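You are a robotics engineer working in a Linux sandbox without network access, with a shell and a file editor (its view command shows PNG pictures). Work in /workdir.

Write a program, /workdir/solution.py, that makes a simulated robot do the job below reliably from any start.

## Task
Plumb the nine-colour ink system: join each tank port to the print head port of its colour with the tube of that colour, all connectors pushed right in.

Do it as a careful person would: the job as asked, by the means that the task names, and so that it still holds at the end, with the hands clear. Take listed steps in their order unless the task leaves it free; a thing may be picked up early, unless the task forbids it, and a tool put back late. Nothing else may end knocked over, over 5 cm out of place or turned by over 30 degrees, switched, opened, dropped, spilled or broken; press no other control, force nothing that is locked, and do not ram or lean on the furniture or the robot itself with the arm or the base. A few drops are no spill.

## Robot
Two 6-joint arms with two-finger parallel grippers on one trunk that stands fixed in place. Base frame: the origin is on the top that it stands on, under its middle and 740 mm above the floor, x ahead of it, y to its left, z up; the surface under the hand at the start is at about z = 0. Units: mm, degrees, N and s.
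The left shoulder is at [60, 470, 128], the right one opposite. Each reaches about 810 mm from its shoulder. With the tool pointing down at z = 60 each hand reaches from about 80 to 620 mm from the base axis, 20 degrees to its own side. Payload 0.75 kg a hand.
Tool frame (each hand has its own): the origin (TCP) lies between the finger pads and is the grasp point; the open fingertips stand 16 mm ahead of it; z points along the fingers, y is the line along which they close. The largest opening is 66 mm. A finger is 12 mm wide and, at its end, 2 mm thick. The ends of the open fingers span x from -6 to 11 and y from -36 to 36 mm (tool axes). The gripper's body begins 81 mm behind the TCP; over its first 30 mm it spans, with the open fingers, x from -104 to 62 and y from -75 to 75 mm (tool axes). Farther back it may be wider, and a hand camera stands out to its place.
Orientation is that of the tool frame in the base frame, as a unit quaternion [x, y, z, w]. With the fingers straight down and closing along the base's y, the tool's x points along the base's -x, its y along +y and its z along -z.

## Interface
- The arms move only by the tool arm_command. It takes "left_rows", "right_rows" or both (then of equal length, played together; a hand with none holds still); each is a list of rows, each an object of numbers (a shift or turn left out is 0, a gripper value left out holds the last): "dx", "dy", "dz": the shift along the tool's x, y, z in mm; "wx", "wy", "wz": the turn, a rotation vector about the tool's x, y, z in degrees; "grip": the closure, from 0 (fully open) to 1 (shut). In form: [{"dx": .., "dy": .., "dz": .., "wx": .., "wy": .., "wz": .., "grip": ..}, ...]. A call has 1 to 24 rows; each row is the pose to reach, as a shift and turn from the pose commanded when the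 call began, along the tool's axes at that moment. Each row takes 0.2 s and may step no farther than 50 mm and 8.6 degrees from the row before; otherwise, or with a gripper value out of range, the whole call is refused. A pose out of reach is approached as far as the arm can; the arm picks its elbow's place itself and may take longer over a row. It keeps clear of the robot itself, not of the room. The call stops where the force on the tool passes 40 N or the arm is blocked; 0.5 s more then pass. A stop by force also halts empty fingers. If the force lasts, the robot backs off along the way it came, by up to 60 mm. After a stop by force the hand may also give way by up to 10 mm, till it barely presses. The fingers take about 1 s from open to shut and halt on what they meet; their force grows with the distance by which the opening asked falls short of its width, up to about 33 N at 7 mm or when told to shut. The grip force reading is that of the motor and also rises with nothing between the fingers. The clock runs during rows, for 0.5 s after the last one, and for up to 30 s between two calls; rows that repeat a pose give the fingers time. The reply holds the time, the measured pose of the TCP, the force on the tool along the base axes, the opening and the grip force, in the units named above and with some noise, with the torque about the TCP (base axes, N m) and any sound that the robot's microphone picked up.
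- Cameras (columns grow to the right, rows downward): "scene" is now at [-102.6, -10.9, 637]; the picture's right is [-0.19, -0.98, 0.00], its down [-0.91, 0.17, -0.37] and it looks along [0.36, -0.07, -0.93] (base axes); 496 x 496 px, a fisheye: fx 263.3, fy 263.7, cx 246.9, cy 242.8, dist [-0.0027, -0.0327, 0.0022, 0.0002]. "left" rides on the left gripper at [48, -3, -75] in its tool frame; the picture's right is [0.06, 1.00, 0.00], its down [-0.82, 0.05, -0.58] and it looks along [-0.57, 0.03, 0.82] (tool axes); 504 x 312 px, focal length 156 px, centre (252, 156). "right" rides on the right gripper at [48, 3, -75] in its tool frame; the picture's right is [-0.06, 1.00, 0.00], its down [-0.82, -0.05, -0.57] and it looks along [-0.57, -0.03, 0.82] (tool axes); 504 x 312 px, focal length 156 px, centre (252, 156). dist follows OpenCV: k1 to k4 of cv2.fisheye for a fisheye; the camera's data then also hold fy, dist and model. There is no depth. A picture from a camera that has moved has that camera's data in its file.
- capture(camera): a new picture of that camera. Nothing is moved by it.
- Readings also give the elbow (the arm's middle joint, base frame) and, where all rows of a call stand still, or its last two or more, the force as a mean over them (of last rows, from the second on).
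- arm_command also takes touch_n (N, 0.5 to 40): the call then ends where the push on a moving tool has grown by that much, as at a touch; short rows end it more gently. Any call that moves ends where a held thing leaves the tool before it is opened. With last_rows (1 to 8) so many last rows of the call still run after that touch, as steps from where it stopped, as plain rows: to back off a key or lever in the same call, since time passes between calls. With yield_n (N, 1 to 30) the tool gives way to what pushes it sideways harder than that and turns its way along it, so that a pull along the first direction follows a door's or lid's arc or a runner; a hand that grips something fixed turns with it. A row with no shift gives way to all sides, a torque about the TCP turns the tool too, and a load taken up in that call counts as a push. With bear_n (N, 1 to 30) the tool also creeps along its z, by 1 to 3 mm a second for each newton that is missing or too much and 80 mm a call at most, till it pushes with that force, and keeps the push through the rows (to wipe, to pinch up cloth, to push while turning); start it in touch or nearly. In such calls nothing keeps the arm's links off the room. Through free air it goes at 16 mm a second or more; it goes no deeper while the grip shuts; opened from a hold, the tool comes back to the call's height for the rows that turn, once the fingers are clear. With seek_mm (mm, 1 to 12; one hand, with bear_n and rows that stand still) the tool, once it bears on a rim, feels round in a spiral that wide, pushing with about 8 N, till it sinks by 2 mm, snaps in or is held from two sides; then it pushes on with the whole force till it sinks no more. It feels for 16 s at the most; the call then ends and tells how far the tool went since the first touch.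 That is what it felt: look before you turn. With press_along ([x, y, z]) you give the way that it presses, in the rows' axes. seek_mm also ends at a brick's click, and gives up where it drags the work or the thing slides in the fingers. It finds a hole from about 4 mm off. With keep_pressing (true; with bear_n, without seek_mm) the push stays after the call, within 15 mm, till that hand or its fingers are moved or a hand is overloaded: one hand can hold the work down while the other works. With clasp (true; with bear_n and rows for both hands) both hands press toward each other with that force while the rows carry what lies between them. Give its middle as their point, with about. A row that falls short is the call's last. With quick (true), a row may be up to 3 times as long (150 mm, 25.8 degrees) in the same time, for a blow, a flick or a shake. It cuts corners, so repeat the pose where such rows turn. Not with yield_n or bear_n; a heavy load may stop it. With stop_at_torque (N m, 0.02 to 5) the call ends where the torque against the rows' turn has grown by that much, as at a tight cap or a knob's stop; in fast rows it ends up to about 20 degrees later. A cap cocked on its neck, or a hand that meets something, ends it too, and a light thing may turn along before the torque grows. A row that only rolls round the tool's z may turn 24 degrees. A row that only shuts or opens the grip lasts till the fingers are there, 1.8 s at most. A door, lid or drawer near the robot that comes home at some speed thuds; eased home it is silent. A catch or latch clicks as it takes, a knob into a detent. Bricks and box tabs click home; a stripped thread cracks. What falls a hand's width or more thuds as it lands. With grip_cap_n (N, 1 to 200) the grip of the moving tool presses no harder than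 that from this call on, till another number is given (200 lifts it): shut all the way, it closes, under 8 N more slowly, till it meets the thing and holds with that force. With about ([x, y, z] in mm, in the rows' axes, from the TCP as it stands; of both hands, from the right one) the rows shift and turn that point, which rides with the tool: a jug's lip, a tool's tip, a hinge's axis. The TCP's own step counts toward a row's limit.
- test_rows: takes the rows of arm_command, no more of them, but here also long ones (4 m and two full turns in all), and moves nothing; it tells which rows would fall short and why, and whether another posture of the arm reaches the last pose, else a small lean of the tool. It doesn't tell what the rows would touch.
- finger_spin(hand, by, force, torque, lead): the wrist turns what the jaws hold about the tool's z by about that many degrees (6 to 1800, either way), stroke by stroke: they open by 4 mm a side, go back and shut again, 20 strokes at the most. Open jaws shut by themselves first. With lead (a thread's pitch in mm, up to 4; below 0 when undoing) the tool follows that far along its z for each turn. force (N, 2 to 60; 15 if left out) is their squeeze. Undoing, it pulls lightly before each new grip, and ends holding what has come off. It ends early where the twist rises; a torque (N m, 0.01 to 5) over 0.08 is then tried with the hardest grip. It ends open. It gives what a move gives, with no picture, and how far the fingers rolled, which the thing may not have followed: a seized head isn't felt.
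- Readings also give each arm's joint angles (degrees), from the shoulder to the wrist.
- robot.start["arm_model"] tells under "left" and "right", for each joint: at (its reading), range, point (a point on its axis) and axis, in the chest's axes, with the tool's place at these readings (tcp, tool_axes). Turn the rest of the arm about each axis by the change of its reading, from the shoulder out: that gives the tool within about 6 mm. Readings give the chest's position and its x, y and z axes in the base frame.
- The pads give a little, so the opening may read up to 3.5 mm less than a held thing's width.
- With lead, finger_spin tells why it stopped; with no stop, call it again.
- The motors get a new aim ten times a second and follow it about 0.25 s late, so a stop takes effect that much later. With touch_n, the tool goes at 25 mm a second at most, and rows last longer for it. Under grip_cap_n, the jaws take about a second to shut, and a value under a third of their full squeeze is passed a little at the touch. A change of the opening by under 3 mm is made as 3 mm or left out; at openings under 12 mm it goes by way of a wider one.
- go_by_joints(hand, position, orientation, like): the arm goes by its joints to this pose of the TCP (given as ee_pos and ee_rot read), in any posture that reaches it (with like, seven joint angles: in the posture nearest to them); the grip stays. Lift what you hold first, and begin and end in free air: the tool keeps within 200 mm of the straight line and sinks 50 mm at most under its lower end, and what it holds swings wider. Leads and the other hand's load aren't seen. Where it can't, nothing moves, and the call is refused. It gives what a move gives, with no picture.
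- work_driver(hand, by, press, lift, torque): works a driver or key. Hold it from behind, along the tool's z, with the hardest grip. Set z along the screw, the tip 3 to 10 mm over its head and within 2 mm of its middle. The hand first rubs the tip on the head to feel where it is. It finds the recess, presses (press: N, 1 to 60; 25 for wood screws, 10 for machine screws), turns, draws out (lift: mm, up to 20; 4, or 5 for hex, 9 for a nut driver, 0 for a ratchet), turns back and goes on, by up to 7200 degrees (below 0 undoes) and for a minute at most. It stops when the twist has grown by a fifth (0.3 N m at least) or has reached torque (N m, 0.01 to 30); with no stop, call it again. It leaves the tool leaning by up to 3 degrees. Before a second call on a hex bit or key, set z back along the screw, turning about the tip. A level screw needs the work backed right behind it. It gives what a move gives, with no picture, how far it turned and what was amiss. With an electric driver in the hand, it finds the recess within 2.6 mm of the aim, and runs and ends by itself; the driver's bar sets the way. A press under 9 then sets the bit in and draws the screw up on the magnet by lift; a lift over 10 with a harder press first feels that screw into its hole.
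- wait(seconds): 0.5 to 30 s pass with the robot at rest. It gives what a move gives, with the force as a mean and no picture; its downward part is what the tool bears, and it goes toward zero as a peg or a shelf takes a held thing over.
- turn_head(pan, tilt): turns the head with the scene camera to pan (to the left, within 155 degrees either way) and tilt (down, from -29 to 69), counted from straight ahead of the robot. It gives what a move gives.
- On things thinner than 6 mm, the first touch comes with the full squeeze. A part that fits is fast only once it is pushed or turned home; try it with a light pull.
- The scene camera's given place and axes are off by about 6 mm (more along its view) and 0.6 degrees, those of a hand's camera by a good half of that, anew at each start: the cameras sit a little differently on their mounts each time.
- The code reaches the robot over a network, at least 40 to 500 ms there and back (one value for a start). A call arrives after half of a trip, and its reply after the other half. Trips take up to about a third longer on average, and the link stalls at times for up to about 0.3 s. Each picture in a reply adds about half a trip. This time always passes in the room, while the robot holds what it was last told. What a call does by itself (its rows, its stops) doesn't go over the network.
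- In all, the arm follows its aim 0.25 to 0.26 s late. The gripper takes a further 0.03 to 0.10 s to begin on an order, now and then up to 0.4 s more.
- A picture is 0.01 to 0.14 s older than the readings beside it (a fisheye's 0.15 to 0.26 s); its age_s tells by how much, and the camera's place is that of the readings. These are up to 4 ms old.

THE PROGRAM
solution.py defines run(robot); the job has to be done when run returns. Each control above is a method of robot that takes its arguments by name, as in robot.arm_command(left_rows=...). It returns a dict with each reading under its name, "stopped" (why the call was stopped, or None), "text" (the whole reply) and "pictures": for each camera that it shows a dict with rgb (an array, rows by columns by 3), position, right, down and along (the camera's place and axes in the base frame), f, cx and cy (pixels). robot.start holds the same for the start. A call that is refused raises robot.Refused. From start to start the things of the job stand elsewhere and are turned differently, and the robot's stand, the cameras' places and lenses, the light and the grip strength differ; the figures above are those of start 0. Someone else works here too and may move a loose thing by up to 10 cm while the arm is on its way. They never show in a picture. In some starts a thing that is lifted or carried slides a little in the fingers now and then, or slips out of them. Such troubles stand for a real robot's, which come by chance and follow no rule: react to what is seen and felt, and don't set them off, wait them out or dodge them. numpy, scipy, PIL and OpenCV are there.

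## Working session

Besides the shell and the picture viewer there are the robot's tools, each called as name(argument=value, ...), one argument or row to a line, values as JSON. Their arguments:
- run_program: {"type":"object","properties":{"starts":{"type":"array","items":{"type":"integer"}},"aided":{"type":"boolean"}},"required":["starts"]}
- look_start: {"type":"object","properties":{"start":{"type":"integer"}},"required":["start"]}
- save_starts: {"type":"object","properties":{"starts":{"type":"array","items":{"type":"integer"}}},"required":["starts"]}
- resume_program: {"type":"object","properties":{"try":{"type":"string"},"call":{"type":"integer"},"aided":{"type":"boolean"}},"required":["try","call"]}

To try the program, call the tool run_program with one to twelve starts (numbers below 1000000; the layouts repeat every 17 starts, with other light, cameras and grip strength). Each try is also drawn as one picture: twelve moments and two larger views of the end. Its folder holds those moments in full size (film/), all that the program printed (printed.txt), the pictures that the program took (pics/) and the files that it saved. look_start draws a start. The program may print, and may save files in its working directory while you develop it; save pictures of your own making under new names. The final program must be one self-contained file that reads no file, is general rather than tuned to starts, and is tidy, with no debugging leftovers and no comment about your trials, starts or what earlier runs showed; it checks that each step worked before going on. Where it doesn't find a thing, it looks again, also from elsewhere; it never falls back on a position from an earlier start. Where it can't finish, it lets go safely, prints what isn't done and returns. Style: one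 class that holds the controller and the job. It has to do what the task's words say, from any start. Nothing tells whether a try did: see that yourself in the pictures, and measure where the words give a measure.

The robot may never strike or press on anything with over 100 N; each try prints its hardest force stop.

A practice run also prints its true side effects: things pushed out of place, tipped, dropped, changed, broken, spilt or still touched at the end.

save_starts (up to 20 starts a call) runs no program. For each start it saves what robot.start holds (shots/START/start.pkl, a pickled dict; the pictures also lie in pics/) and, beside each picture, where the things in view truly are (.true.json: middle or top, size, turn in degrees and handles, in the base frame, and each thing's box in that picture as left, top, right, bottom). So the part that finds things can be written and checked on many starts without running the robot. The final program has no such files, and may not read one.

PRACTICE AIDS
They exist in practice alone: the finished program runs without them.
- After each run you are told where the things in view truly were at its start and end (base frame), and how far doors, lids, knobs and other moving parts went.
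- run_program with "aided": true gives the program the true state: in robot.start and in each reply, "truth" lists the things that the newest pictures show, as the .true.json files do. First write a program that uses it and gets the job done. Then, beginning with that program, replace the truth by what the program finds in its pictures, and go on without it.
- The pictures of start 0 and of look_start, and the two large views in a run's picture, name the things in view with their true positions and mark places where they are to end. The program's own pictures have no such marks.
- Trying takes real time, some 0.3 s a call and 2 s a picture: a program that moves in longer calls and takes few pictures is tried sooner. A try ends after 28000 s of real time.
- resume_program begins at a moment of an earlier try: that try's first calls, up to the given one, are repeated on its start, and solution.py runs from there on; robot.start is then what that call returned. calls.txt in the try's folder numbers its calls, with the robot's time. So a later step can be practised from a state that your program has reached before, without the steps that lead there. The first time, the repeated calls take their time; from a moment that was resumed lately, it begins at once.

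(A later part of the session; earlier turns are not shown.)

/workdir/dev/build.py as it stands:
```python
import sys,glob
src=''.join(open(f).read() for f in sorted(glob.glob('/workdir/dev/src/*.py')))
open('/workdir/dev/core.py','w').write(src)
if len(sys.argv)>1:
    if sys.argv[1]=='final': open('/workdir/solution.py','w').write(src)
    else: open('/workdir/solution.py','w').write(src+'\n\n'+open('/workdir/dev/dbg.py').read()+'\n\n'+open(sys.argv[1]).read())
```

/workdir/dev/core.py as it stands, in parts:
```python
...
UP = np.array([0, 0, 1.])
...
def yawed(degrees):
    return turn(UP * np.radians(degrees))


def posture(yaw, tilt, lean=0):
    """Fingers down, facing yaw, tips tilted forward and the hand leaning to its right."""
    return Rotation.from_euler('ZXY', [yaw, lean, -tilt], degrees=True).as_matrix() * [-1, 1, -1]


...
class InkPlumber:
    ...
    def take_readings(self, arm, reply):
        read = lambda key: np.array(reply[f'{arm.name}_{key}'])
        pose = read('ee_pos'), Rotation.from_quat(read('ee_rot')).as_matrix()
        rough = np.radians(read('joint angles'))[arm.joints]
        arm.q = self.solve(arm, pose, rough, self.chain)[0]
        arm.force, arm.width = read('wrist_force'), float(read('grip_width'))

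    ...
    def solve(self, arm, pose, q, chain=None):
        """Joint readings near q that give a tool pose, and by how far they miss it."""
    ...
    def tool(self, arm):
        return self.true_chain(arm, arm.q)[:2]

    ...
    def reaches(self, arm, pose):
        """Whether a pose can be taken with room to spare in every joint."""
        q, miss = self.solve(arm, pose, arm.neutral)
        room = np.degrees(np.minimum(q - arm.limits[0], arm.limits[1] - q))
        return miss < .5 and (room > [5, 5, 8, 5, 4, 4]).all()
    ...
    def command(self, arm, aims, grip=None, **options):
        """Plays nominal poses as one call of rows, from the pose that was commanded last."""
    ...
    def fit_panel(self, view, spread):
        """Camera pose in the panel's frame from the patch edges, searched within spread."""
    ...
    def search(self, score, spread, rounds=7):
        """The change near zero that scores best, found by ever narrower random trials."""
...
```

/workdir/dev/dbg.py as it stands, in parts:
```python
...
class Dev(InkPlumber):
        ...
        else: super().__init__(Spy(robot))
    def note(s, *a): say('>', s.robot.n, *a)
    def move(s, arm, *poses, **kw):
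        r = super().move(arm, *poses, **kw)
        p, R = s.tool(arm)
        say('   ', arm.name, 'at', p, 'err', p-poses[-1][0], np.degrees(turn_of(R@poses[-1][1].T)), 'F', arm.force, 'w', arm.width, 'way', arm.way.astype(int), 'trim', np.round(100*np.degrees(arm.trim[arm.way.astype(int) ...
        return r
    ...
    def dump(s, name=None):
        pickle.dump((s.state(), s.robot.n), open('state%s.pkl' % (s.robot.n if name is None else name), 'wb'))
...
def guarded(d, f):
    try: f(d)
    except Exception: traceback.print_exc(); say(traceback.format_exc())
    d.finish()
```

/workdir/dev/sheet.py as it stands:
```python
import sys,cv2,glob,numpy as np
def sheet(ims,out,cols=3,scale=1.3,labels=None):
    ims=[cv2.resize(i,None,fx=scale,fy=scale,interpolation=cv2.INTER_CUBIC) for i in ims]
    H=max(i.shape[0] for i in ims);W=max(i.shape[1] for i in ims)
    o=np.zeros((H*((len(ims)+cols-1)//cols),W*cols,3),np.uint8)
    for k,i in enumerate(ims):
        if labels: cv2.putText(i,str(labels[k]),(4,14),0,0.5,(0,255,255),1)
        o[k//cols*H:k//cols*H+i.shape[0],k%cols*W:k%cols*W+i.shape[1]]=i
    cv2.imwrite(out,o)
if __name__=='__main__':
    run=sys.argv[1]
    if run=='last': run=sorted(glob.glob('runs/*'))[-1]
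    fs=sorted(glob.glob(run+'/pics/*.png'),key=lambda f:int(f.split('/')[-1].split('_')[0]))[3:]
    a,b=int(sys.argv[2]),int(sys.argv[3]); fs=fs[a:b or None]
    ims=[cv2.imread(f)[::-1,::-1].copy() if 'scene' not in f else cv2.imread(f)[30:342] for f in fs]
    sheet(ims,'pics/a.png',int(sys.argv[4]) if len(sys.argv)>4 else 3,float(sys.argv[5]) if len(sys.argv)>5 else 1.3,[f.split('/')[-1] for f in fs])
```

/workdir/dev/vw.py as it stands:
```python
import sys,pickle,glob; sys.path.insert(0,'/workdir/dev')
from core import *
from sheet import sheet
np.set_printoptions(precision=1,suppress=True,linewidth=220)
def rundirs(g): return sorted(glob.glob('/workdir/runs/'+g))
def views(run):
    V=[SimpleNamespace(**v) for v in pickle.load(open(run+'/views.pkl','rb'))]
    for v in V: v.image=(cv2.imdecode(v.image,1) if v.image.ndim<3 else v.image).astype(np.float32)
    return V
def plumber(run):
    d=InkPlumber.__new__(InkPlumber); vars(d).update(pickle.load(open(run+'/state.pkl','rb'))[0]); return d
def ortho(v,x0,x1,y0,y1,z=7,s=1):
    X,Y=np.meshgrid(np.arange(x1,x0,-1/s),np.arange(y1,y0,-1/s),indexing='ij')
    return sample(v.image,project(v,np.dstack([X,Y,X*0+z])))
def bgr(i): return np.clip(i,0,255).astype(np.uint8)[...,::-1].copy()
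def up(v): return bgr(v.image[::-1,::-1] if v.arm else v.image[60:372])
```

View /workdir/pics/a.png

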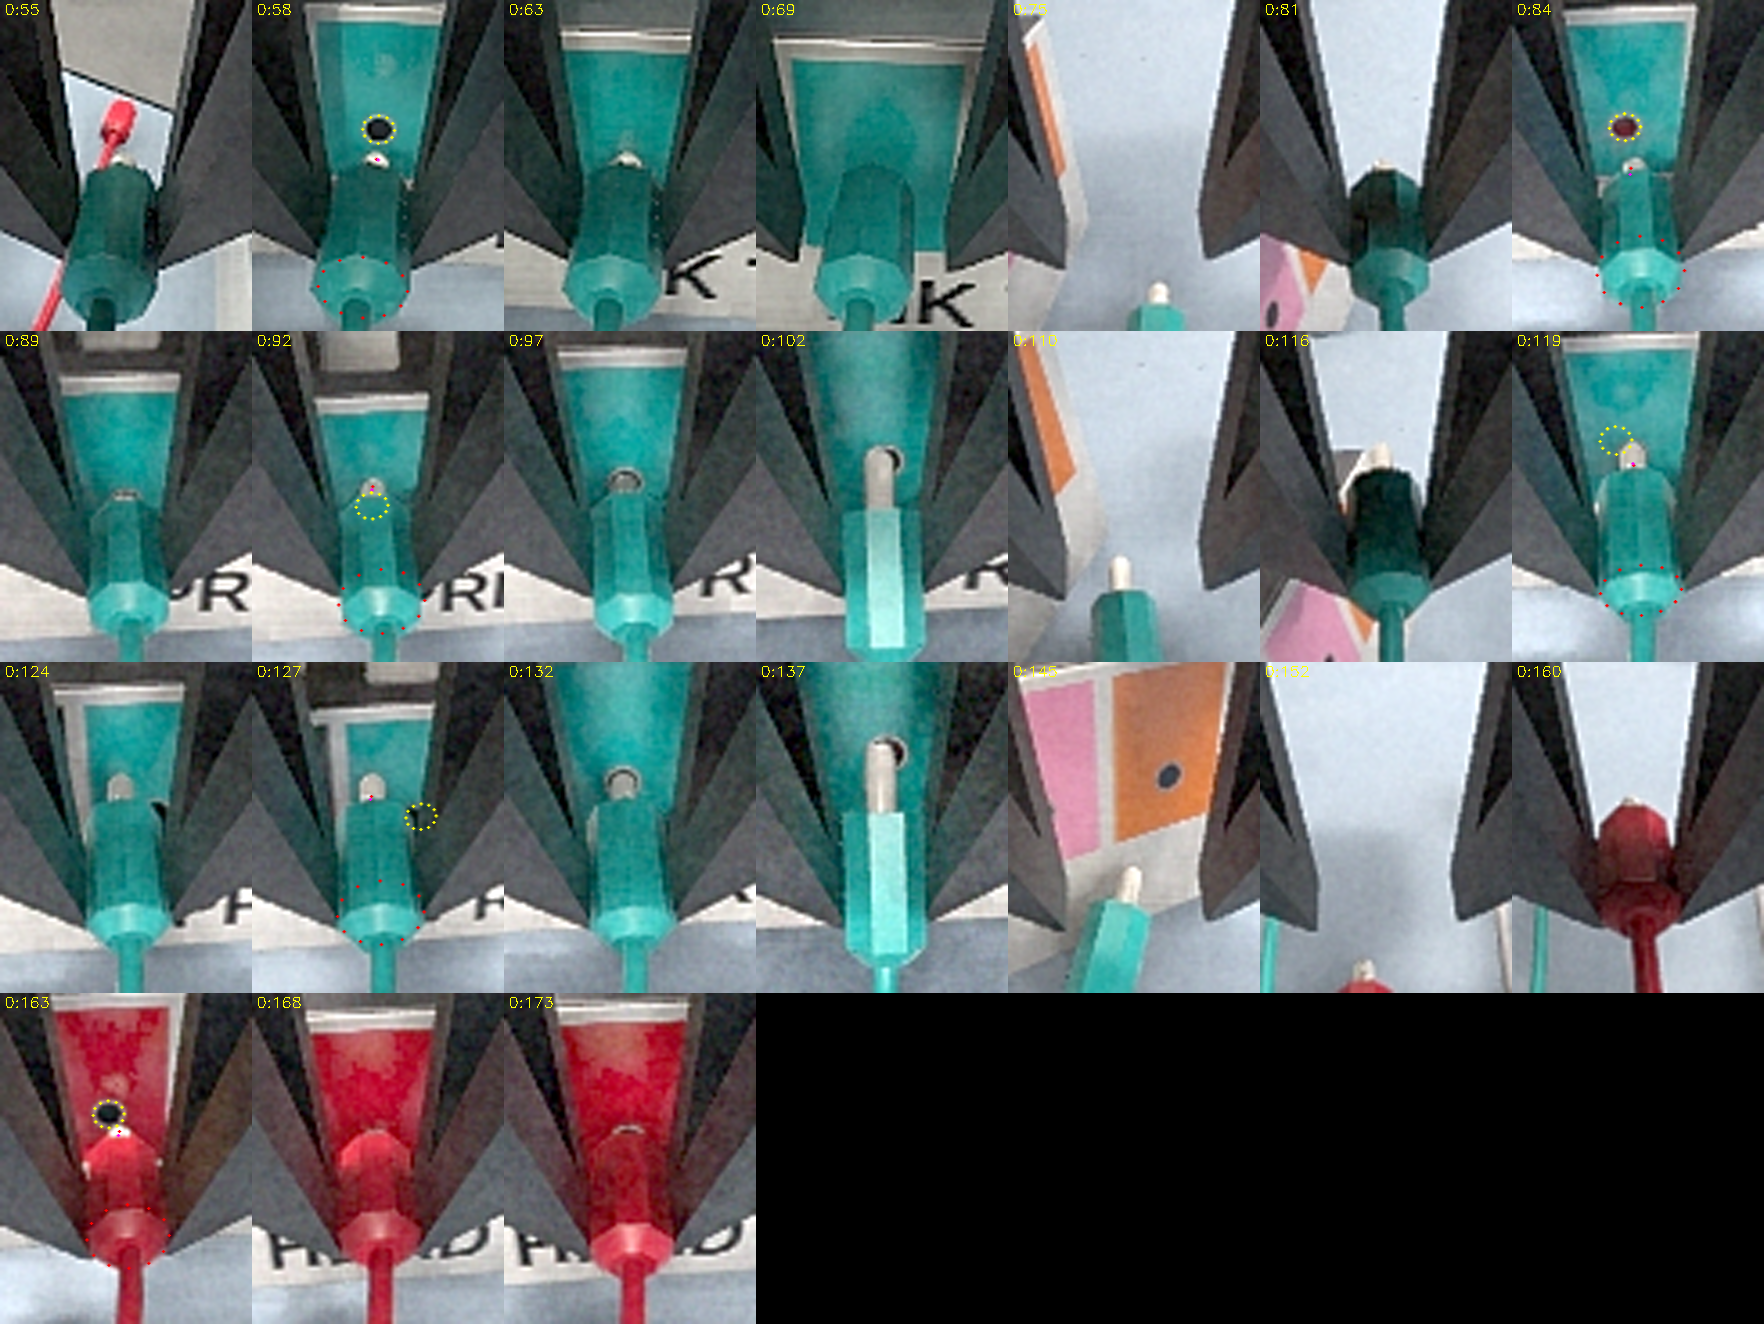

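```bash
cd /workdir; f(){ awk -v a=$2 -v b=$3 '/^#/{n=substr($1,2)+0} n>=a&&n<=b&&/^    (left|right)/{print n,$0}' runs/$1/notes.txt | sed 's/  */ /g; s/\[ /[/g' | cut -c1-190; }; f 016_start0 56 68; f 016_start0 82 95; echo; f 016_start1 50 53; f 016_start1 242 250; f 016_start3 229 236; f 016_start3 255 261
```

```text
56 left at [448.4 335.1 51.6] err [-1.5 1. -2.3] [0.3 0.6 0.6] F [-6.4 1.5 -0.1] w 12.4 way [-1 1 -1 1 1 -1] trim [-53 -25 83 82 -94 -77]
57 left at [460.8 333.9 53.8] err [0.9 -0.3 -0.1] [-0.2 0.2 -0.1] F [-6.7 2.3 -0.5] w 12.4 way [-1 1 -1 1 -1 -1] trim [-38 -43 111 28 -35 -15]
59 left at [467.5 333.6 53.6] err [-1. -0.7 1.1] [-0. -0.1 -0.1] F [-6.1 2. 0.2] w 12.4 way [-1 1 -1 1 -1 -1] trim [-51 -17 96 24 -40 -12]
60 left at [473.7 334.6 51.7] err [0.7 0.3 -0.8] [-0. -0.2 -0.1] F [-6.5 1. 1. ] w 12.4 way [-1 1 -1 1 1 -1] trim [-41 -26 87 27 -55 1]
61 left at [477.8 334.4 52.6] err [0.3 0.2 0.1] [-0.2 -0.2 -0.1] F [-5.9 1.6 -1.1] w 12.4 way [-1 1 -1 1 1 -1] trim [-41 -26 87 27 -55 1]
62 left at [479.4 334.1 52.4] err [-1.6 -0.2 -0.1] [-0.1 0.2 0. ] F [-11.7 3.7 1. ] w 12.4 way [-1 1 -1 1 1 -1] trim [-41 -26 87 27 -55 1]
64 left at [482.9 334.1 50.3] err [-2.6 0. -2. ] [0.1 0.5 -0.1] F [-12.1 3.3 0.1] w 12.4 way [-1 1 -1 1 1 -1] trim [-41 -26 87 27 -55 1]
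65 left at [485. 334.2 50.4] err [-4.4 0.1 -2. ] [0.2 0.9 -0.1] F [-14.9 3.4 0.6] w 12.4 way [-1 1 -1 1 1 -1] trim [-41 -26 87 27 -55 1]
66 left at [489.4 333.9 50.3] err [-4. -0.1 -2.1] [0.4 0.9 0.1] F [-19.1 4. 4. ] w 12.4 way [-1 1 -1 -1 -1 -1] trim [-41 -26 87 37 -40 1]
67 left at [489.3 334. 50.1] err [0.5 -0.1 0.2] [0.1 -0.2 0.4] F [3.8 -3.9 0.3] w 12.4 way [-1 -1 1 -1 -1 1] trim [-41 -14 91 37 -40 28]
82 right at [453.2 -21.7 52.2] err [-2.3 -0.7 -0.3] [-0.1 -0.1 0. ] F [-7.1 -11.2 -1. ] w 11.9 way [-1 1 -1 1 1 -1] trim [-38 93 -59 -33 18 -23]
83 right at [465.3 -22.1 53. ] err [-0.2 -1. 0.4] [0. 0.2 0.3] F [-8.2 -10.5 -1.2] w 11.9 way [-1 1 -1 1 1 -1] trim [-24 120 -97 -63 32 20]
85 right at [474.6 -20.6 54.6] err [0.3 0.7 -0.6] [-0.1 -0.1 0.1] F [-8.9 -12. -0.5] w 11.9 way [-1 1 -1 1 1 -1] trim [-30 95 -64 -49 23 27]
86 right at [478.3 -20.5 55.1] err [-0.5 0.9 -0.1] [0. -0.1 -0.1] F [-8.5 -11.5 -0.7] w 11.9 way [-1 1 -1 1 1 -1] trim [-43 90 -58 -35 25 0]
87 right at [480.1 -20.5 55.4] err [-3.2 0.9 0.2] [-0.2 0.2 -0.1] F [-13.6 -13.2 -0.7] w 11.9 way [-1 1 -1 1 1 -1] trim [-43 90 -58 -35 25 0]
88 right at [481.2 -20. 55.2] err [-5.6 1.4 -0. ] [-0.3 0.4 -0.2] F [-15.9 -14.6 1.3] w 11.9 way [-1 1 -1 1 1 -1] trim [-43 90 -58 -35 25 0]
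90 right at [454. -22.5 48.8] err [-4.3 -1.2 -6.4] [-0.7 0.3 0.5] F [9.2 12.6 -0.7] w 11.9 way [1 -1 1 -1 -1 1] trim [2 73 120 -57 -30 7]
91 right at [474.1 -21.5 62. ] err [5.8 -0.2 6.8] [0.7 -0.2 -0.8] F [-8.8 -11.5 -1.1] w 11.9 way [-1 1 -1 1 1 -1] trim [-43 90 -58 -35 25 0]
93 right at [468.3 -22.2 45.7] err [-5.2 -0.4 -8.9] [-0.7 0.2 1.2] F [-0.5 -1. 2.3] w 11.9 way [1 1 1 -1 -1 -1] trim [2 90 120 -57 -30 0]
94 right at [477.9 -19.9 59.4] err [-0.1 1.9 4.9] [0.4 0.6 -0.8] F [-11.7 -13. -1.9] w 11.9 way [-1 1 -1 1 1 -1] trim [-43 90 -58 -35 25 0]
95 right at [479.4 -21.3 49.3] err [-3.1 0.6 -5.2] [-0.4 -0.2 0.7] F [-1.8 5.2 7.4] w 11.9 way [-1 1 1 -1 -1 -1] trim [-43 90 120 -57 -30 0]

50 left at [462.7 375.6 35.4] err [0.2 0.1 -0.3] [0.1 0.1 0.3] F [0.8 -1.1 3.1] w 24.6 way [-1 1 1 -1 -1 1] trim [-5 7 22 -17 -9 -6]
51 left at [461.9 375.6 27.7] err [-0.5 0.1 0. ] [-0.1 -0.2 -0.2] F [1.7 -0.4 3.4] w 24.6 way [-1 1 1 -1 -1 1] trim [-4 28 -15 1 31 -20]
52 left at [462.1 376.1 25.1] err [-0.3 0.7 9.4] [-0.1 -0.3 -0.3] F [-12.6 1.2 22.4] w 25.8 way [-1 1 1 -1 -1 1] trim [-4 28 -15 1 31 -20]
242 right at [474.7 -103.2 54.5] err [1.7 1.8 0.3] [0.5 -0.6 0.1] F [-7.1 -7.1 -0.8] w 12.0 way [-1 1 -1 1 1 -1] trim [-32 -85 -8 -10 26 54]
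243 right at [476.9 -104.8 54.6] err [-0.7 0.2 0.4] [0.4 0.2 0. ] F [-6.6 -6. 0.3] w 12.0 way [-1 1 -1 1 1 -1] trim [-22 -62 -36 -60 58 78]
244 right at [481. -104.8 53.9] err [-1. 0.2 -0.3] [-0.3 0.5 0.1] F [-9.1 -7. 0.2] w 11.9 way [-1 1 -1 -1 1 -1] trim [-22 -62 -36 -17 58 78]
245 right at [483.7 -104.6 53.8] err [-1.9 0.3 -0.4] [-0.2 0.5 -0.3] F [-12.2 -10.1 0.9] w 11.9 way [-1 1 -1 -1 -1 -1] trim [-22 -62 -36 -17 53 78]
247 right at [485.3 -104.2 53.1] err [-4.7 0.5 -0.5] [-0.3 0.6 -0.4] F [-18.3 -14.6 4.6] w 11.9 way [-1 1 -1 -1 -1 -1] trim [-22 -62 -36 -17 53 78]
248 right at [485.9 -103.8 52.8] err [-8.2 0.9 -0.8] [-0.5 1.3 -0.6] F [-26.9 -19.6 6.4] w 11.9 way [-1 1 -1 -1 -1 -1] trim [-22 -62 -36 -17 53 78]
249 right at [486.3 -104.1 52.5] err [-11.7 0.6 -1.1] [-0.8 1.6 -0.7] F [-0.3 -0.9 -0.3] w 11.9 way [-1 1 -1 -1 -1 -1] trim [-22 -62 -36 -17 53 78]
250 right at [490.5 -103.8 53.9] err [-10.5 0.8 0.3] [-0. 2. -1.] F [-22.5 -14. -8.9] w 11.8 way [-1 1 -1 -1 -1 -1] trim [-22 -62 -36 -17 53 78]
229 right at [473.8 -111.8 52.8] err [-0.5 -0.2 -0.3] [0.2 -0.1 0.1] F [-5.3 -4.9 0.8] w 11.8 way [-1 1 -1 1 1 -1] trim [8 17 -33 78 -22 -80]
230 right at [478.1 -111.1 52.3] err [-0.7 0.5 -0.7] [0.2 0.5 -0. ] F [-7.8 -6.7 -0.9] w 11.8 way [-1 1 -1 1 1 -1] trim [8 17 -33 78 -22 -80]
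231 right at [480.1 -110.8 52.5] err [-2.2 0.8 -0.5] [-0.1 0.3 -0.1] F [-13.7 -8.9 0.7] w 11.8 way [-1 1 -1 -1 1 -1] trim [8 17 -33 54 -22 -80]
233 right at [482.8 -110.9 52.2] err [-4. 0. -0.2] [-0.3 0.4 -0.5] F [-17.3 -13.5 4.4] w 11.8 way [-1 1 -1 1 -1 -1] trim [8 17 -33 78 6 -80]
234 right at [483.9 -110.7 52.2] err [-6.8 0.2 -0.1] [-0.5 0.9 -0.8] F [-23.1 -17.5 4.7] w 11.8 way [-1 1 -1 1 -1 -1] trim [8 17 -33 78 6 -80]
235 right at [487.9 -110.7 52.2] err [-6.8 0.2 -0.1] [-0.6 0.8 -0.2] F [-24.6 -17.5 6.4] w 11.8 way [-1 1 -1 -1 -1 -1] trim [8 17 -33 54 6 -80]
236 right at [487.9 -111.2 51.9] err [0.7 -0.2 -0. ] [-0.1 -0. -0.1] F [9.2 8.5 -2.9] w 11.8 way [1 -1 1 -1 -1 1] trim [-5 12 -4 54 6 -37]
255 left at [476.8 292.9 52.2] err [1.3 -0.9 -0.2] [-0.1 0. -0.1] F [-6.5 4.2 -0.9] w 12.1 way [-1 1 -1 1 1 -1] trim [9 -73 21 5 -21 58]
256 left at [479.3 293.1 52.7] err [-0.7 -0.7 0.3] [-0.1 0.1 -0.1] F [-6.4 3.1 -0.3] w 12.1 way [-1 1 -1 1 1 -1] trim [9 -73 21 5 -21 58]
257 left at [481.3 293.5 52.7] err [-2.1 -0.2 0.3] [0. 0.4 -0.1] F [-9.6 4.1 0.7] w 11.8 way [-1 1 -1 -1 1 -1] trim [9 -73 21 64 -21 58]
259 left at [484.2 293.2 52.5] err [-3.7 -0.2 -0.1] [-0.1 0.7 0.2] F [-15. 5. 3.6] w 11.8 way [-1 1 -1 -1 1 -1] trim [9 -73 21 64 -21 58]
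260 left at [489.2 293.2 52.5] err [-2.7 -0.2 -0.1] [0. 0.7 0.7] F [-15. 6.6 4.7] w 11.8 way [-1 1 -1 -1 -1 -1] trim [9 -73 21 64 -17 58]
261 left at [489.5 293.5 52.1] err [1. -0. -0.2] [-0.2 -0.1 0.3] F [9.9 -3.6 -1.7] w 11.8 way [1 -1 1 -1 -1 -1] trim [-4 -65 78 64 -17 58]
```

```bash
cd /workdir; cat > dev/t8.py <<'E'
from vw import *
for run in rundirs(sys.argv[1]):
  d=plumber(run)
  for v in views(run):
    if v.by=='plug' and not hasattr(v,'held') and v.width<15:
        f=d.fit_panel(v,np.array([2,2,2,1.5,1.5,1.5]))
        if f: print(run[-1],v.n,v.arm.name,v.arm.force,f.support,f.change)
E
python3 dev/t8.py '016_start[13]' | sed 's/  */ /g; s/\[ /[/g'
```

```text
1 83 left [-17.9 5.1 4. ] 96 [0.1 0.2 -0.3 0. -0.3 -0.1]
1 88 left [-33.6 9.8 6.8] 98 [0. 0.2 -0. 0.1 -0.5 -0.1]
1 111 right [-15.3 -14.9 0.3] 78 [0.1 -0.2 0.1 -0.1 -0.2 -0.2]
1 116 right [1.2 0.7 -0.2] 82 [0.1 -0.1 -0.1 -0. -0.2 -0.2]
1 138 right [-14.8 -12.6 -0.3] 80 [0.4 -0.7 -0.3 -0. -0. -0.2]
1 146 right [-16.3 -16.8 1.2] 82 [0.2 -0.6 -0.3 -0. 0. -0.1]
1 154 right [-15.4 -16.4 0.5] 80 [0.2 -0.4 -0.1 -0. -0. -0.1]
1 159 right [-2. -2.8 -2.5] 72 [0.1 -0.4 -0.1 -0. -0.1 -0.2]
1 181 right [-14.9 -14.9 1.1] 77 [0.5 -0.6 -0.3 -0. 0.1 -0.1]
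1 189 right [-15.2 -14.7 0. ] 73 [0.4 -0.5 -0.2 -0. 0. -0.1]
1 194 right [-4.2 -5.6 0. ] 71 [0.2 -0.4 -0.3 -0. 0. -0.1]
1 217 right [-14.2 -13.6 1.7] 78 [0.2 -0.5 -0.5 -0. 0.2 -0. ]
1 222 right [2. 1. 0.4] 81 [0. -0.3 -0.4 0. 0.2 0. ]
1 246 right [-12.2 -10.1 0.9] 86 [0. -0.2 -0.4 -0. 0.2 0. ]
1 273 left [-7. 3.2 0. ] 99 [0.1 0. -0.2 -0.1 -0.3 -0.1]
1 278 left [-6.6 2.7 -0.4] 111 [0.2 -0.1 -0.3 -0.1 -0.5 -0.1]
1 300 left [-12.4 6.3 2.2] 108 [0.2 -0.2 0.1 -0. -0.3 -0.1]
1 325 left [-21. 1.3 4.3] 46 [0.2 -0.1 -0.9 -0.1 -0.9 -0.2]
1 333 left [-13.3 2.1 3. ] 54 [-0.3 -0.2 -0.6 -0.1 -0.5 -0.1]
1 366 right [-20.9 -22.7 2.4] 27 [0. -0.1 -1.1 -0.4 -0.2 -0. ]
1 374 right [-15.3 -15.1 1.3] 29 [-0.7 1.3 -0.4 -0.3 -0.5 -0.2]
1 382 right [-14.2 -14.3 -0.8] 29 [-0.7 0.5 -0.5 -0.3 -0.1 0.2]
1 390 right [-16.1 -12.5 0. ] 31 [0.1 -0.3 -0.4 -0.2 0.1 0. ]
1 398 right [-13.8 -13.2 -0.5] 27 [0.1 -0.5 -0.3 -0.2 0.1 0.1]
1 406 right [-10.4 -11.2 -0.2] 29 [-0.1 -0.3 -0.6 -0.1 -0.1 0.2]
1 428 right [-16.5 -18.5 0.9] 33 [1.4 0. -0.8 -0.3 -0.2 -0.6]
1 433 right [-27. -28.4 -8. ] 30 [0.5 -1.6 -0.5 -0.2 0.1 -0.2]
3 64 right [-16.8 -16.9 1.3] 95 [-0.3 0.1 -0. 0. -0.2 -0. ]
3 69 right [-1.7 -3.6 1.4] 103 [-0.2 0.1 0. 0. -0.1 -0. ]
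3 91 right [-15.5 -17.1 1.3] 100 [0. 0. -0.3 -0. -0.2 -0.1]
3 96 right [-2.9 -5.1 0.9] 104 [-0.2 0. 0. -0. -0.2 -0. ]
3 120 right [-14.7 -14.8 1.2] 93 [0. -0. 0.1 -0. -0.2 -0.1]
3 125 right [-1.7 -1.9 0.2] 85 [-0.1 -0.2 -0.1 -0. -0.4 -0. ]
3 148 left [-10.8 2.9 3.1] 85 [-0.1 0.7 -0.4 -0.1 0.2 -0.2]
3 153 left [-29.5 6.5 8.1] 86 [-0.3 0.7 -0.6 -0.1 0.2 -0.2]
3 175 left [-12.1 2.9 4. ] 92 [-0.1 0.4 -0.4 -0.1 0.2 -0.2]
3 180 left [-25.9 6. 4.7] 94 [-0.1 0.5 -0.3 -0.1 0.2 -0.2]
3 204 left [-8.7 3.3 1.4] 91 [-0.1 0.3 -0.2 -0.1 0.2 -0.2]
3 209 left [-31.2 6.5 7. ] 91 [-0. 0.3 -0.2 -0. 0.2 -0.1]
3 232 right [-13.7 -8.9 0.7] 93 [0.1 -0.1 0.2 -0. 0.1 -0.1]
3 258 left [-9.6 4.1 0.7] 105 [-0.3 0. 0.1 -0. 0.2 -0.1]
3 284 left [-13.2 0.5 0.5] 56 [0.1 0.2 -0.1 0.1 0.1 -0.1]
3 309 right [-13.8 -14.8 0. ] 38 [1.2 -0.2 -1.3 -0.5 -0.3 -0.5]
3 317 right [-14.3 -16.6 0.1] 37 [2.1 -0.8 -1.2 -0.3 -0.1 -0.6]
3 322 right [-25.5 -23.7 -0.7] 30 [-0.3 -0.1 0.4 0.1 0. 0.1]
3 344 right [-15.1 -17. 0.5] 39 [1.5 -0.7 -1.1 -0.5 -0. -0.4]
3 349 right [-22.5 -19.3 -3.6] 35 [-0.3 -0.4 -0.5 -0.4 0. 0.2]
3 372 right [-14.1 -14.4 1.2] 34 [-1.8 0.1 1.3 0.4 -0.1 0.8]
3 377 right [-21.1 -20.3 -2.6] 33 [0.3 -0.2 -0.9 -0.5 -0.5 -0.2]
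```

```bash
cd /workdir; python3 - <<'E'
import re,numpy as np
for s in (0,1,3):
    L=[l for l in open(f'runs/016_start{s}/notes.txt') if l.startswith('#')]
    R=[];t0=0
    for l in L:
        m=re.search(r"#(\d+) (\w+) (\{.*\}) t (\S+) real (\S+)",l); o=eval(m[3]); rows=o.get('left_rows',o.get('right_rows',0))
        t=float(m[4]) if m[4]!='None' else t0
        R.append((m[2],rows,t-t0,float(m[5]))); t0=t
    A=np.array([r[1:] for r in R if r[0]=='arm_command']); C=np.array([r[3] for r in R if r[0]=='capture'])
    print(s,len(A),'rows',A[:,0].sum(),'sim',A[:,1].sum(),'real',A[:,2].sum(),'caps',len(C),C.sum(), np.linalg.lstsq(np.c_[A[:,0]*0+1,A[:,0],A[:,1]],A[:,2],rcond=None)[0], np.linalg.lstsq(np.c_[A[:,0]*0+1,A[:,0]],A[:,1],rcond=None)[0])
E
sed -n 44,72p runs/016_start0/calls.txt | cut -c1-100; grep -E "^#(4[5-9]|5[0-9]|6[0-9]) " runs/016_start0/notes.txt | cut -c1-80
```

```text
0 119 rows 709.0 sim 277.79999999999995 real 418.4 caps 51 71.1 [ 2.37990589  0.48848231 -0.76005313] [1.00945524 0.22239045]
1 324 rows 1854.0 sim 625.1999999999999 real 959.8 caps 111 115.8 [0.96378382 0.18411243 0.48974665] [0.76748542 0.20309316]
3 283 rows 1712.0 sim 664.3 real 1010.3 caps 96 124.8 [ 1.76125111  0.32692067 -0.07198895] [1.06824224 0.21144126]
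44 77.2 s arm_command
45 77.4 s capture
46 81.4 s arm_command
47 81.8 s capture
48 86.9 s arm_command
49 87.1 s capture
50 89.1 s arm_command
51 90.5 s arm_command
52 91.9 s arm_command
53 93.2 s arm_command
54 95.0 s arm_command
55 95.3 s capture
56 100.4 s arm_command
57 101.8 s arm_command
58 102.1 s capture
59 104.3 s arm_command
60 105.7 s arm_command
61 107.1 s arm_command
62 108.5 s arm_command
63 108.8 s capture
64 110.3 s arm_command
65 111.7 s arm_command
66 113.2 s arm_command
67 114.6 s arm_command
68 115.7 s arm_command
69 116.1 s capture
70 118.1 s arm_command
71 121.3 s arm_command
72 125.0 s arm_command
#45 capture {'camera': 'right'} t None real 2.1 
#46 arm_command {'left_rows': 13} t 81.4 real 4.0 
#47 capture {'camera': 'left'} t None real 1.5 
#48 arm_command {'left_rows': 20} t 86.9 real 5.4 
#49 capture {'camera': 'left'} t None real 1.9 
#50 arm_command {'left_rows': 4} t 89.1 real 1.7 
#51 arm_command {'left_rows': 3} t 90.5 real 1.2 
#52 arm_command {'left_rows': 3} t 91.9 real 1.3 
#53 arm_command {'left_rows': 1} t 93.2 real 3.1 
#54 arm_command {'left_rows': 5} t 95.0 real 4.3 
#55 capture {'camera': 'left'} t None real 1.7 
#56 arm_command {'left_rows': 20} t 100.4 real 13.5 
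#57 arm_command {'left_rows': 3} t 101.8 real 3.4 
#58 capture {'camera': 'left'} t None real 1.0 
#59 arm_command {'left_rows': 3} t 104.3 real 3.5 
#60 arm_command {'left_rows': 3} t 105.7 real 2.5 
#61 arm_command {'left_rows': 3} t 107.1 real 3.1 
#62 arm_command {'left_rows': 3} t 108.5 real 2.2 
#63 capture {'camera': 'left'} t None real 1.1 
#64 arm_command {'left_rows': 3} t 110.3 real 2.5 
#65 arm_command {'left_rows': 3} t 111.7 real 2.2 
#66 arm_command {'left_rows': 3} t 113.2 real 3.5 heard: snap
#67 arm_command {'left_rows': 3} t 114.6 real 2.4 
#68 arm_command {'left_rows': 1} t 115.7 real 1.9 
#69 capture {'camera': 'left'} t None real 1.3 
```

```bash
cd /workdir; ls runs/016_start3/film; python3 -c "
import cv2; print(cv2.imread('runs/016_start3/film.png').shape)"
```

```text
00_0s.png
01_21s.png
02_50s.png
03_95s.png
04_126s.png
05_161s.png
06_209s.png
07_270s.png
08_338s.png
09_465s.png
10_578s.png
11_673s.png
(1000, 1280, 3)
```

View /workdir/runs/016_start3/film.png

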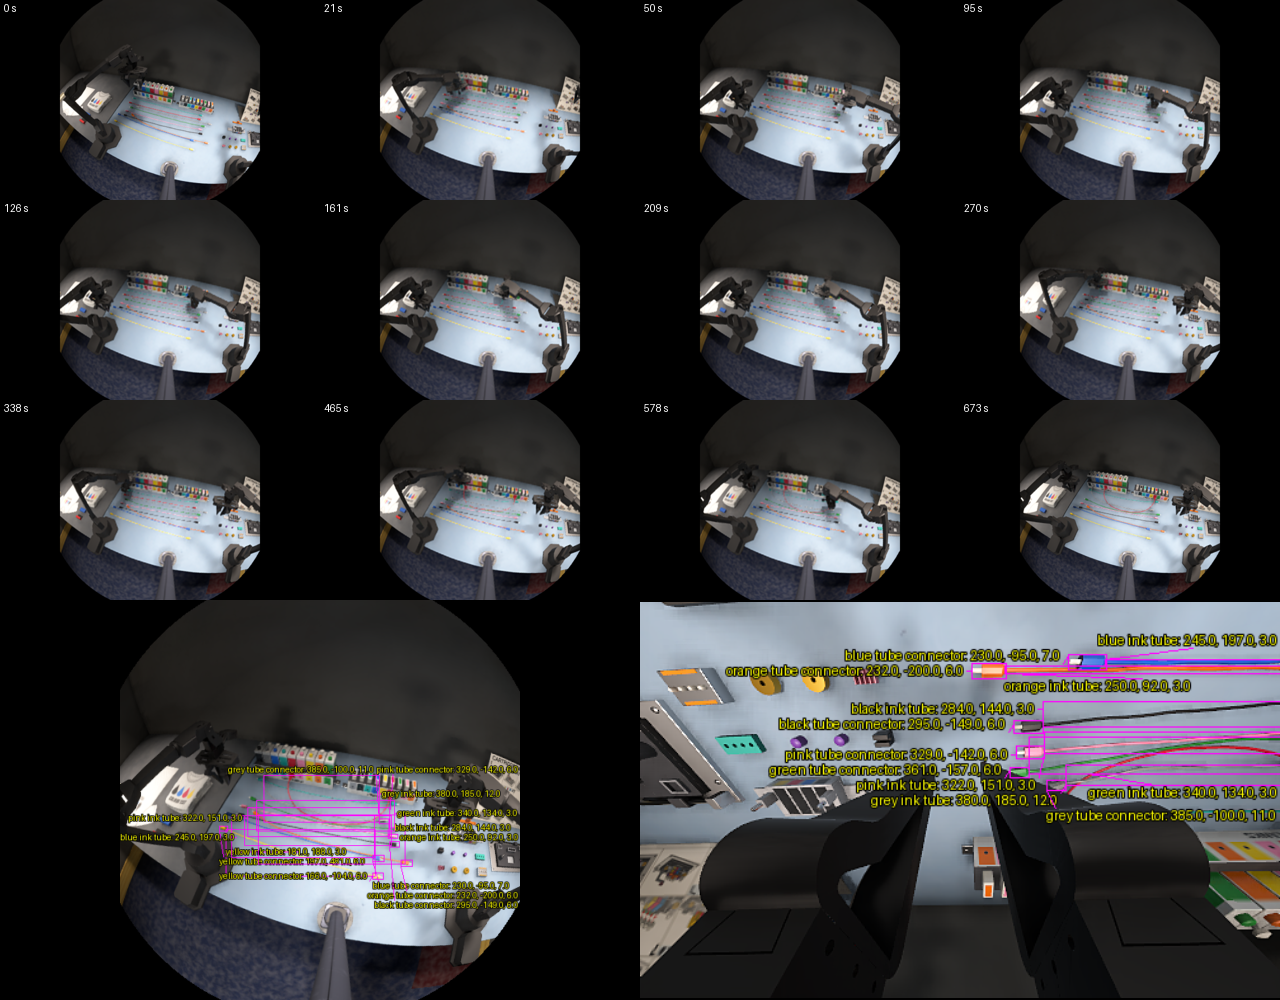

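```bash
cd /workdir; python3 - <<'E'
p='dev/dbg.py'; s=open(p).read()
s=s.replace("    def note(s, *a)","""    def command(s, arm, aims, grip=None, **kw):
        q0 = arm.q; r = super().command(arm, aims, grip, **kw)
        rec = dict(n=s.robot.n, arm=arm.name, q0=q0, q=arm.q, aim=s.solve(arm, aims[-1], arm.q, s.chain)[0], aim0=arm.aim, rows=len(aims), t=r['clock'], stopped=r['stopped'], w=arm.width, stage=s.stage,
                   W=np.r_[r[arm.name+'_wrist_force'], r[arm.name+'_torque']], known=arm.aim_known)
        pickle.dump(rec, open('rec.pkl', 'ab')); return r
    def note(s, *a)""")
open(p,'w').write(s)
E
cat > dev/e8.py <<'E'
def job(d):
    d.learn_lag = lambda arm: None
    rng = np.random.default_rng(1)
    for arm in d.arms:
        s = arm.side
        pose = d.tool(arm)[0], posture(0, 0)
        r = d.robot.go_by_joints(hand=arm.name, position=pose[0].tolist(), orientation=Rotation.from_matrix(pose[1]).as_quat().tolist())
        d.take_readings(arm, r); arm.aim = arm.neutral = d.solve(arm, pose, arm.q, d.chain)[0]
        d.stage = 'free'
        for k in range(9):
            while True:
                port = k % 2
                y = rng.uniform(170, 480) if s > 0 else rng.uniform(-200, 60)
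                P = np.array([410 if port else rng.uniform(120, 380), y, 80.]); R = posture(0 if port else s*rng.uniform(70, 100), 22, -s*rng.uniform(0, 25)*port*(s < 0))
                if d.reaches(arm, (P+[25*port, 0, 0], R)) and d.reaches(arm, (P+[0, 0, 30], R)): break
            d.move(arm, (P+[0, 0, 30], R), (P, R), grip=24)
            for step in (10, 6, 4, 2, -10, 10): 
                P = P+step*(np.array([1, 0, 0]) if port else -UP); d.move(arm, (P, R))
        d.stage = 'press'
        P = np.array([330, 590 if s > 0 else -300, 16.]); R = posture(0, 0)
        d.move(arm, (P+[0, 0, 80], R), (P+[0, 0, 8], R), grip=66)
        for dp, dr in (((0,0,-4),0), ((0,0,-9),0), ((0,12,-9),0), ((0,24,-9),0), ((0,-12,-9),0), ((0,-24,-9),0), ((0,0,-9),4), ((0,0,-9),-4), ((6,0,-9),0), ((-6,0,-9),0), ((0,0,-4),0)):
            d.move(arm, (P+dp, yawed(dr)@R), free=False, hold=3)
        d.move(arm, (P+[0, 0, 150], R))
        d.stage = 'after'; d.move(arm, (P+[20, 0, 180], R))
        pose = d.tool(arm)[0], posture(0, 0)
        r = d.robot.go_by_joints(hand=arm.name, position=pose[0].tolist(), orientation=Rotation.from_matrix(pose[1]).as_quat().tolist())
        d.take_readings(arm, r); arm.aim = d.solve(arm, pose, arm.q, d.chain)[0]; arm.aim_known = True
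        d.stage = 'again'; d.move(arm, (P+[0, 0, 150], R)); d.move(arm, (P+[20, 0, 180], R))
def run(robot): guarded(Dev(robot), job)
E
python3 dev/build.py dev/e8.py
```

```text
(no output)
```

run_program(
  starts=[0,1,3],
)

```text
start 0: the program crashed; ended at 288 s after 162 calls; force stops 2, the hardest at 41 N; side effects: none; picture: runs/017_start0/film.png
truly, at the start (base frame, mm): yellow ink tube middle [183.0, 65.0, 3.0]; yellow tube connector middle [150.0, 356.0, 6.0], turned 6.0 degrees; yellow tube connector middle [215.0, -226.0, 6.0], turned 6.0 degrees; blue ink tube middle [237.0, 171.0, 3.0]; blue tube connector middle [241.0, 464.0, 6.0], turned -1.0 degrees; blue tube connector middle [233.0, -122.0, 6.0], turned -1.0 degrees; orange ink tube middle [278.0, 75.0, 3.0]; orange tube connector middle [276.0, 368.0, 6.0], turned 0.0 degrees; orange tube connector middle [279.0, -218.0, 6.0], turned 0.0 degrees; black ink tube middle [310.0, 134.0, 3.0]; black tube connector middle [366.0, 418.0, 6.0], turned -22.0 degrees; black tube connector middle [300.0, -158.0, 6.0], turned 0.0 degrees; pink ink tube middle [306.0, 186.0, 3.0]; pink tube connector middle [283.0, 478.0, 6.0], turned 5.0 degrees; pink tube connector middle [318.0, -107.0, 6.0], turned 2.0 degrees; green ink tube middle [357.0, 117.0, 3.0]
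truly, at the end (base frame, mm): yellow ink tube middle [183.0, 65.0, 3.0]; yellow tube connector middle [150.0, 356.0, 6.0], turned 6.0 degrees; yellow tube connector middle [215.0, -226.0, 6.0], turned 6.0 degrees; blue ink tube middle [237.0, 171.0, 3.0]; blue tube connector middle [241.0, 464.0, 6.0], turned -1.0 degrees; blue tube connector middle [233.0, -122.0, 6.0], turned -1.0 degrees; orange ink tube middle [278.0, 75.0, 3.0]; orange tube connector middle [276.0, 368.0, 6.0], turned 0.0 degrees; orange tube connector middle [279.0, -218.0, 6.0], turned 0.0 degrees; black ink tube middle [310.0, 134.0, 3.0]; black tube connector middle [366.0, 418.0, 6.0], turned -22.0 degrees; black tube connector middle [300.0, -158.0, 6.0], turned 0.0 degrees; pink ink tube middle [306.0, 186.0, 3.0]; pink tube connector middle [283.0, 478.0, 6.0], turned 5.0 degrees; pink tube connector middle [318.0, -107.0, 6.0], turned 2.0 degrees; green ink tube middle [357.0, 117.0, 3.0]
Traceback (most recent call last):
  File "solution.py", line 946, in run
    def run(robot): guarded(Dev(robot), job)
                    ~~~~~~~^^^^^^^^^^^^^^^^^
  File "solution.py", line 914, in guarded
    d.finish()
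    ~~~~~~~~^^
  File "solution.py", line 910, in finish
    def finish(s): s.save(); s.dump('')
                             ~~~~~~^^^^
  File "solution.py", line 906, in dump
    pickle.dump((s.state(), s.robot.n), open('state%s.pkl' % (s.robot.n if name is None else name), 'wb'))
    ~~~~~~~~~~~^^^^^^^^^^^^^^^^^^^^^^^^^^^^^^^^^^^^^^^^^^^^^^^^^^^^^^^^^^^^^^^^^^^^^^^^^^^^^^^^^^^^^^^^^^^
AttributeError: Can't get local object 'job.<locals>.<lambda>'

start 1: the program crashed; ended at 255 s after 162 calls; force stops 3, the hardest at 44 N; side effects: none; picture: runs/017_start1/film.png
truly, at the start (base frame, mm): yellow ink tube middle [159.0, 156.0, 3.0]; yellow tube connector middle [203.0, 446.0, 6.0], turned -9.0 degrees; yellow tube connector middle [115.0, -134.0, 6.0], turned -9.0 degrees; blue ink tube middle [240.0, 132.0, 3.0]; blue tube connector middle [240.0, 425.0, 6.0], turned 0.0 degrees; blue tube connector middle [240.0, -161.0, 6.0], turned 0.0 degrees; orange ink tube middle [313.0, 2.0, 3.0]; orange tube connector middle [267.0, 291.0, 6.0], turned 5.0 degrees; orange tube connector middle [354.0, -287.0, 6.0], turned 9.0 degrees; black ink tube middle [297.0, 185.0, 3.0]; black tube connector middle [304.0, 478.0, 6.0], turned -2.0 degrees; black tube connector middle [287.0, -108.0, 6.0], turned -2.0 degrees; pink ink tube middle [343.0, 212.0, 3.0]; pink tube connector middle [353.0, 504.0, 6.0], turned -2.0 degrees; pink tube connector middle [333.0, -81.0, 7.0], turned -2.0 degrees; green ink tube middle [360.0, 132.0, 3.0]
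truly, at the end (base frame, mm): yellow ink tube middle [159.0, 156.0, 3.0]; yellow tube connector middle [203.0, 446.0, 6.0], turned -9.0 degrees; yellow tube connector middle [115.0, -134.0, 6.0], turned -9.0 degrees; blue ink tube middle [240.0, 132.0, 3.0]; blue tube connector middle [240.0, 425.0, 6.0], turned 0.0 degrees; blue tube connector middle [240.0, -161.0, 6.0], turned 0.0 degrees; orange ink tube middle [313.0, 2.0, 3.0]; orange tube connector middle [267.0, 291.0, 6.0], turned 5.0 degrees; orange tube connector middle [354.0, -287.0, 6.0], turned 9.0 degrees; black ink tube middle [297.0, 185.0, 3.0]; black tube connector middle [304.0, 478.0, 6.0], turned -2.0 degrees; black tube connector middle [287.0, -108.0, 6.0], turned -2.0 degrees; pink ink tube middle [343.0, 212.0, 3.0]; pink tube connector middle [353.0, 504.0, 6.0], turned -2.0 degrees; pink tube connector middle [333.0, -81.0, 7.0], turned -2.0 degrees; green ink tube middle [360.0, 132.0, 3.0]
Traceback (most recent call last):
  File "solution.py", line 946, in run
    def run(robot): guarded(Dev(robot), job)
                    ~~~~~~~^^^^^^^^^^^^^^^^^
  File "solution.py", line 914, in guarded
    d.finish()
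    ~~~~~~~~^^
  File "solution.py", line 910, in finish
    def finish(s): s.save(); s.dump('')
                             ~~~~~~^^^^
  File "solution.py", line 906, in dump
    pickle.dump((s.state(), s.robot.n), open('state%s.pkl' % (s.robot.n if name is None else name), 'wb'))
    ~~~~~~~~~~~^^^^^^^^^^^^^^^^^^^^^^^^^^^^^^^^^^^^^^^^^^^^^^^^^^^^^^^^^^^^^^^^^^^^^^^^^^^^^^^^^^^^^^^^^^^
AttributeError: Can't get local object 'job.<locals>.<lambda>'

start 3: the program crashed; ended at 293 s after 162 calls; force stops 2, the hardest at 40 N; side effects: none; picture: runs/017_start3/film.png
truly, at the start (base frame, mm): yellow ink tube middle [181.0, 188.0, 3.0]; yellow tube connector middle [197.0, 481.0, 6.0], turned -3.0 degrees; yellow tube connector middle [166.0, -104.0, 6.0], turned -3.0 degrees; blue ink tube middle [245.0, 197.0, 3.0]; blue tube connector middle [263.0, 490.0, 6.0], turned -4.0 degrees; blue tube connector middle [230.0, -95.0, 7.0], turned -4.0 degrees; orange ink tube middle [250.0, 92.0, 3.0]; orange tube connector middle [298.0, 379.0, 7.0], turned -27.0 degrees; orange tube connector middle [232.0, -200.0, 6.0], turned -3.0 degrees; black ink tube middle [284.0, 144.0, 3.0]; black tube connector middle [274.0, 437.0, 6.0], turned 2.0 degrees; black tube connector middle [295.0, -149.0, 6.0], turned 2.0 degrees; pink ink tube middle [322.0, 151.0, 3.0]; pink tube connector middle [314.0, 444.0, 6.0], turned 1.0 degrees; pink tube connector middle [329.0, -142.0, 6.0], turned 1.0 degrees; green ink tube middle [360.0, 132.0, 3.0]
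truly, at the end (base frame, mm): yellow ink tube middle [181.0, 188.0, 3.0]; yellow tube connector middle [197.0, 481.0, 6.0], turned -3.0 degrees; yellow tube connector middle [166.0, -104.0, 6.0], turned -3.0 degrees; blue ink tube middle [245.0, 197.0, 3.0]; blue tube connector middle [263.0, 490.0, 6.0], turned -4.0 degrees; blue tube connector middle [230.0, -95.0, 7.0], turned -4.0 degrees; orange ink tube middle [250.0, 92.0, 3.0]; orange tube connector middle [298.0, 379.0, 7.0], turned -27.0 degrees; orange tube connector middle [232.0, -200.0, 6.0], turned -3.0 degrees; black ink tube middle [284.0, 144.0, 3.0]; black tube connector middle [274.0, 437.0, 6.0], turned 2.0 degrees; black tube connector middle [295.0, -149.0, 6.0], turned 2.0 degrees; pink ink tube middle [322.0, 151.0, 3.0]; pink tube connector middle [314.0, 444.0, 6.0], turned 1.0 degrees; pink tube connector middle [329.0, -142.0, 6.0], turned 1.0 degrees; green ink tube middle [360.0, 132.0, 3.0]
Traceback (most recent call last):
  File "solution.py", line 946, in run
    def run(robot): guarded(Dev(robot), job)
                    ~~~~~~~^^^^^^^^^^^^^^^^^
  File "solution.py", line 914, in guarded
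    d.finish()
    ~~~~~~~~^^
  File "solution.py", line 910, in finish
    def finish(s): s.save(); s.dump('')
                             ~~~~~~^^^^
  File "solution.py", line 906, in dump
    pickle.dump((s.state(), s.robot.n), open('state%s.pkl' % (s.robot.n if name is None else name), 'wb'))
    ~~~~~~~~~~~^^^^^^^^^^^^^^^^^^^^^^^^^^^^^^^^^^^^^^^^^^^^^^^^^^^^^^^^^^^^^^^^^^^^^^^^^^^^^^^^^^^^^^^^^^^
AttributeError: Can't get local object 'job.<locals>.<lambda>'
```

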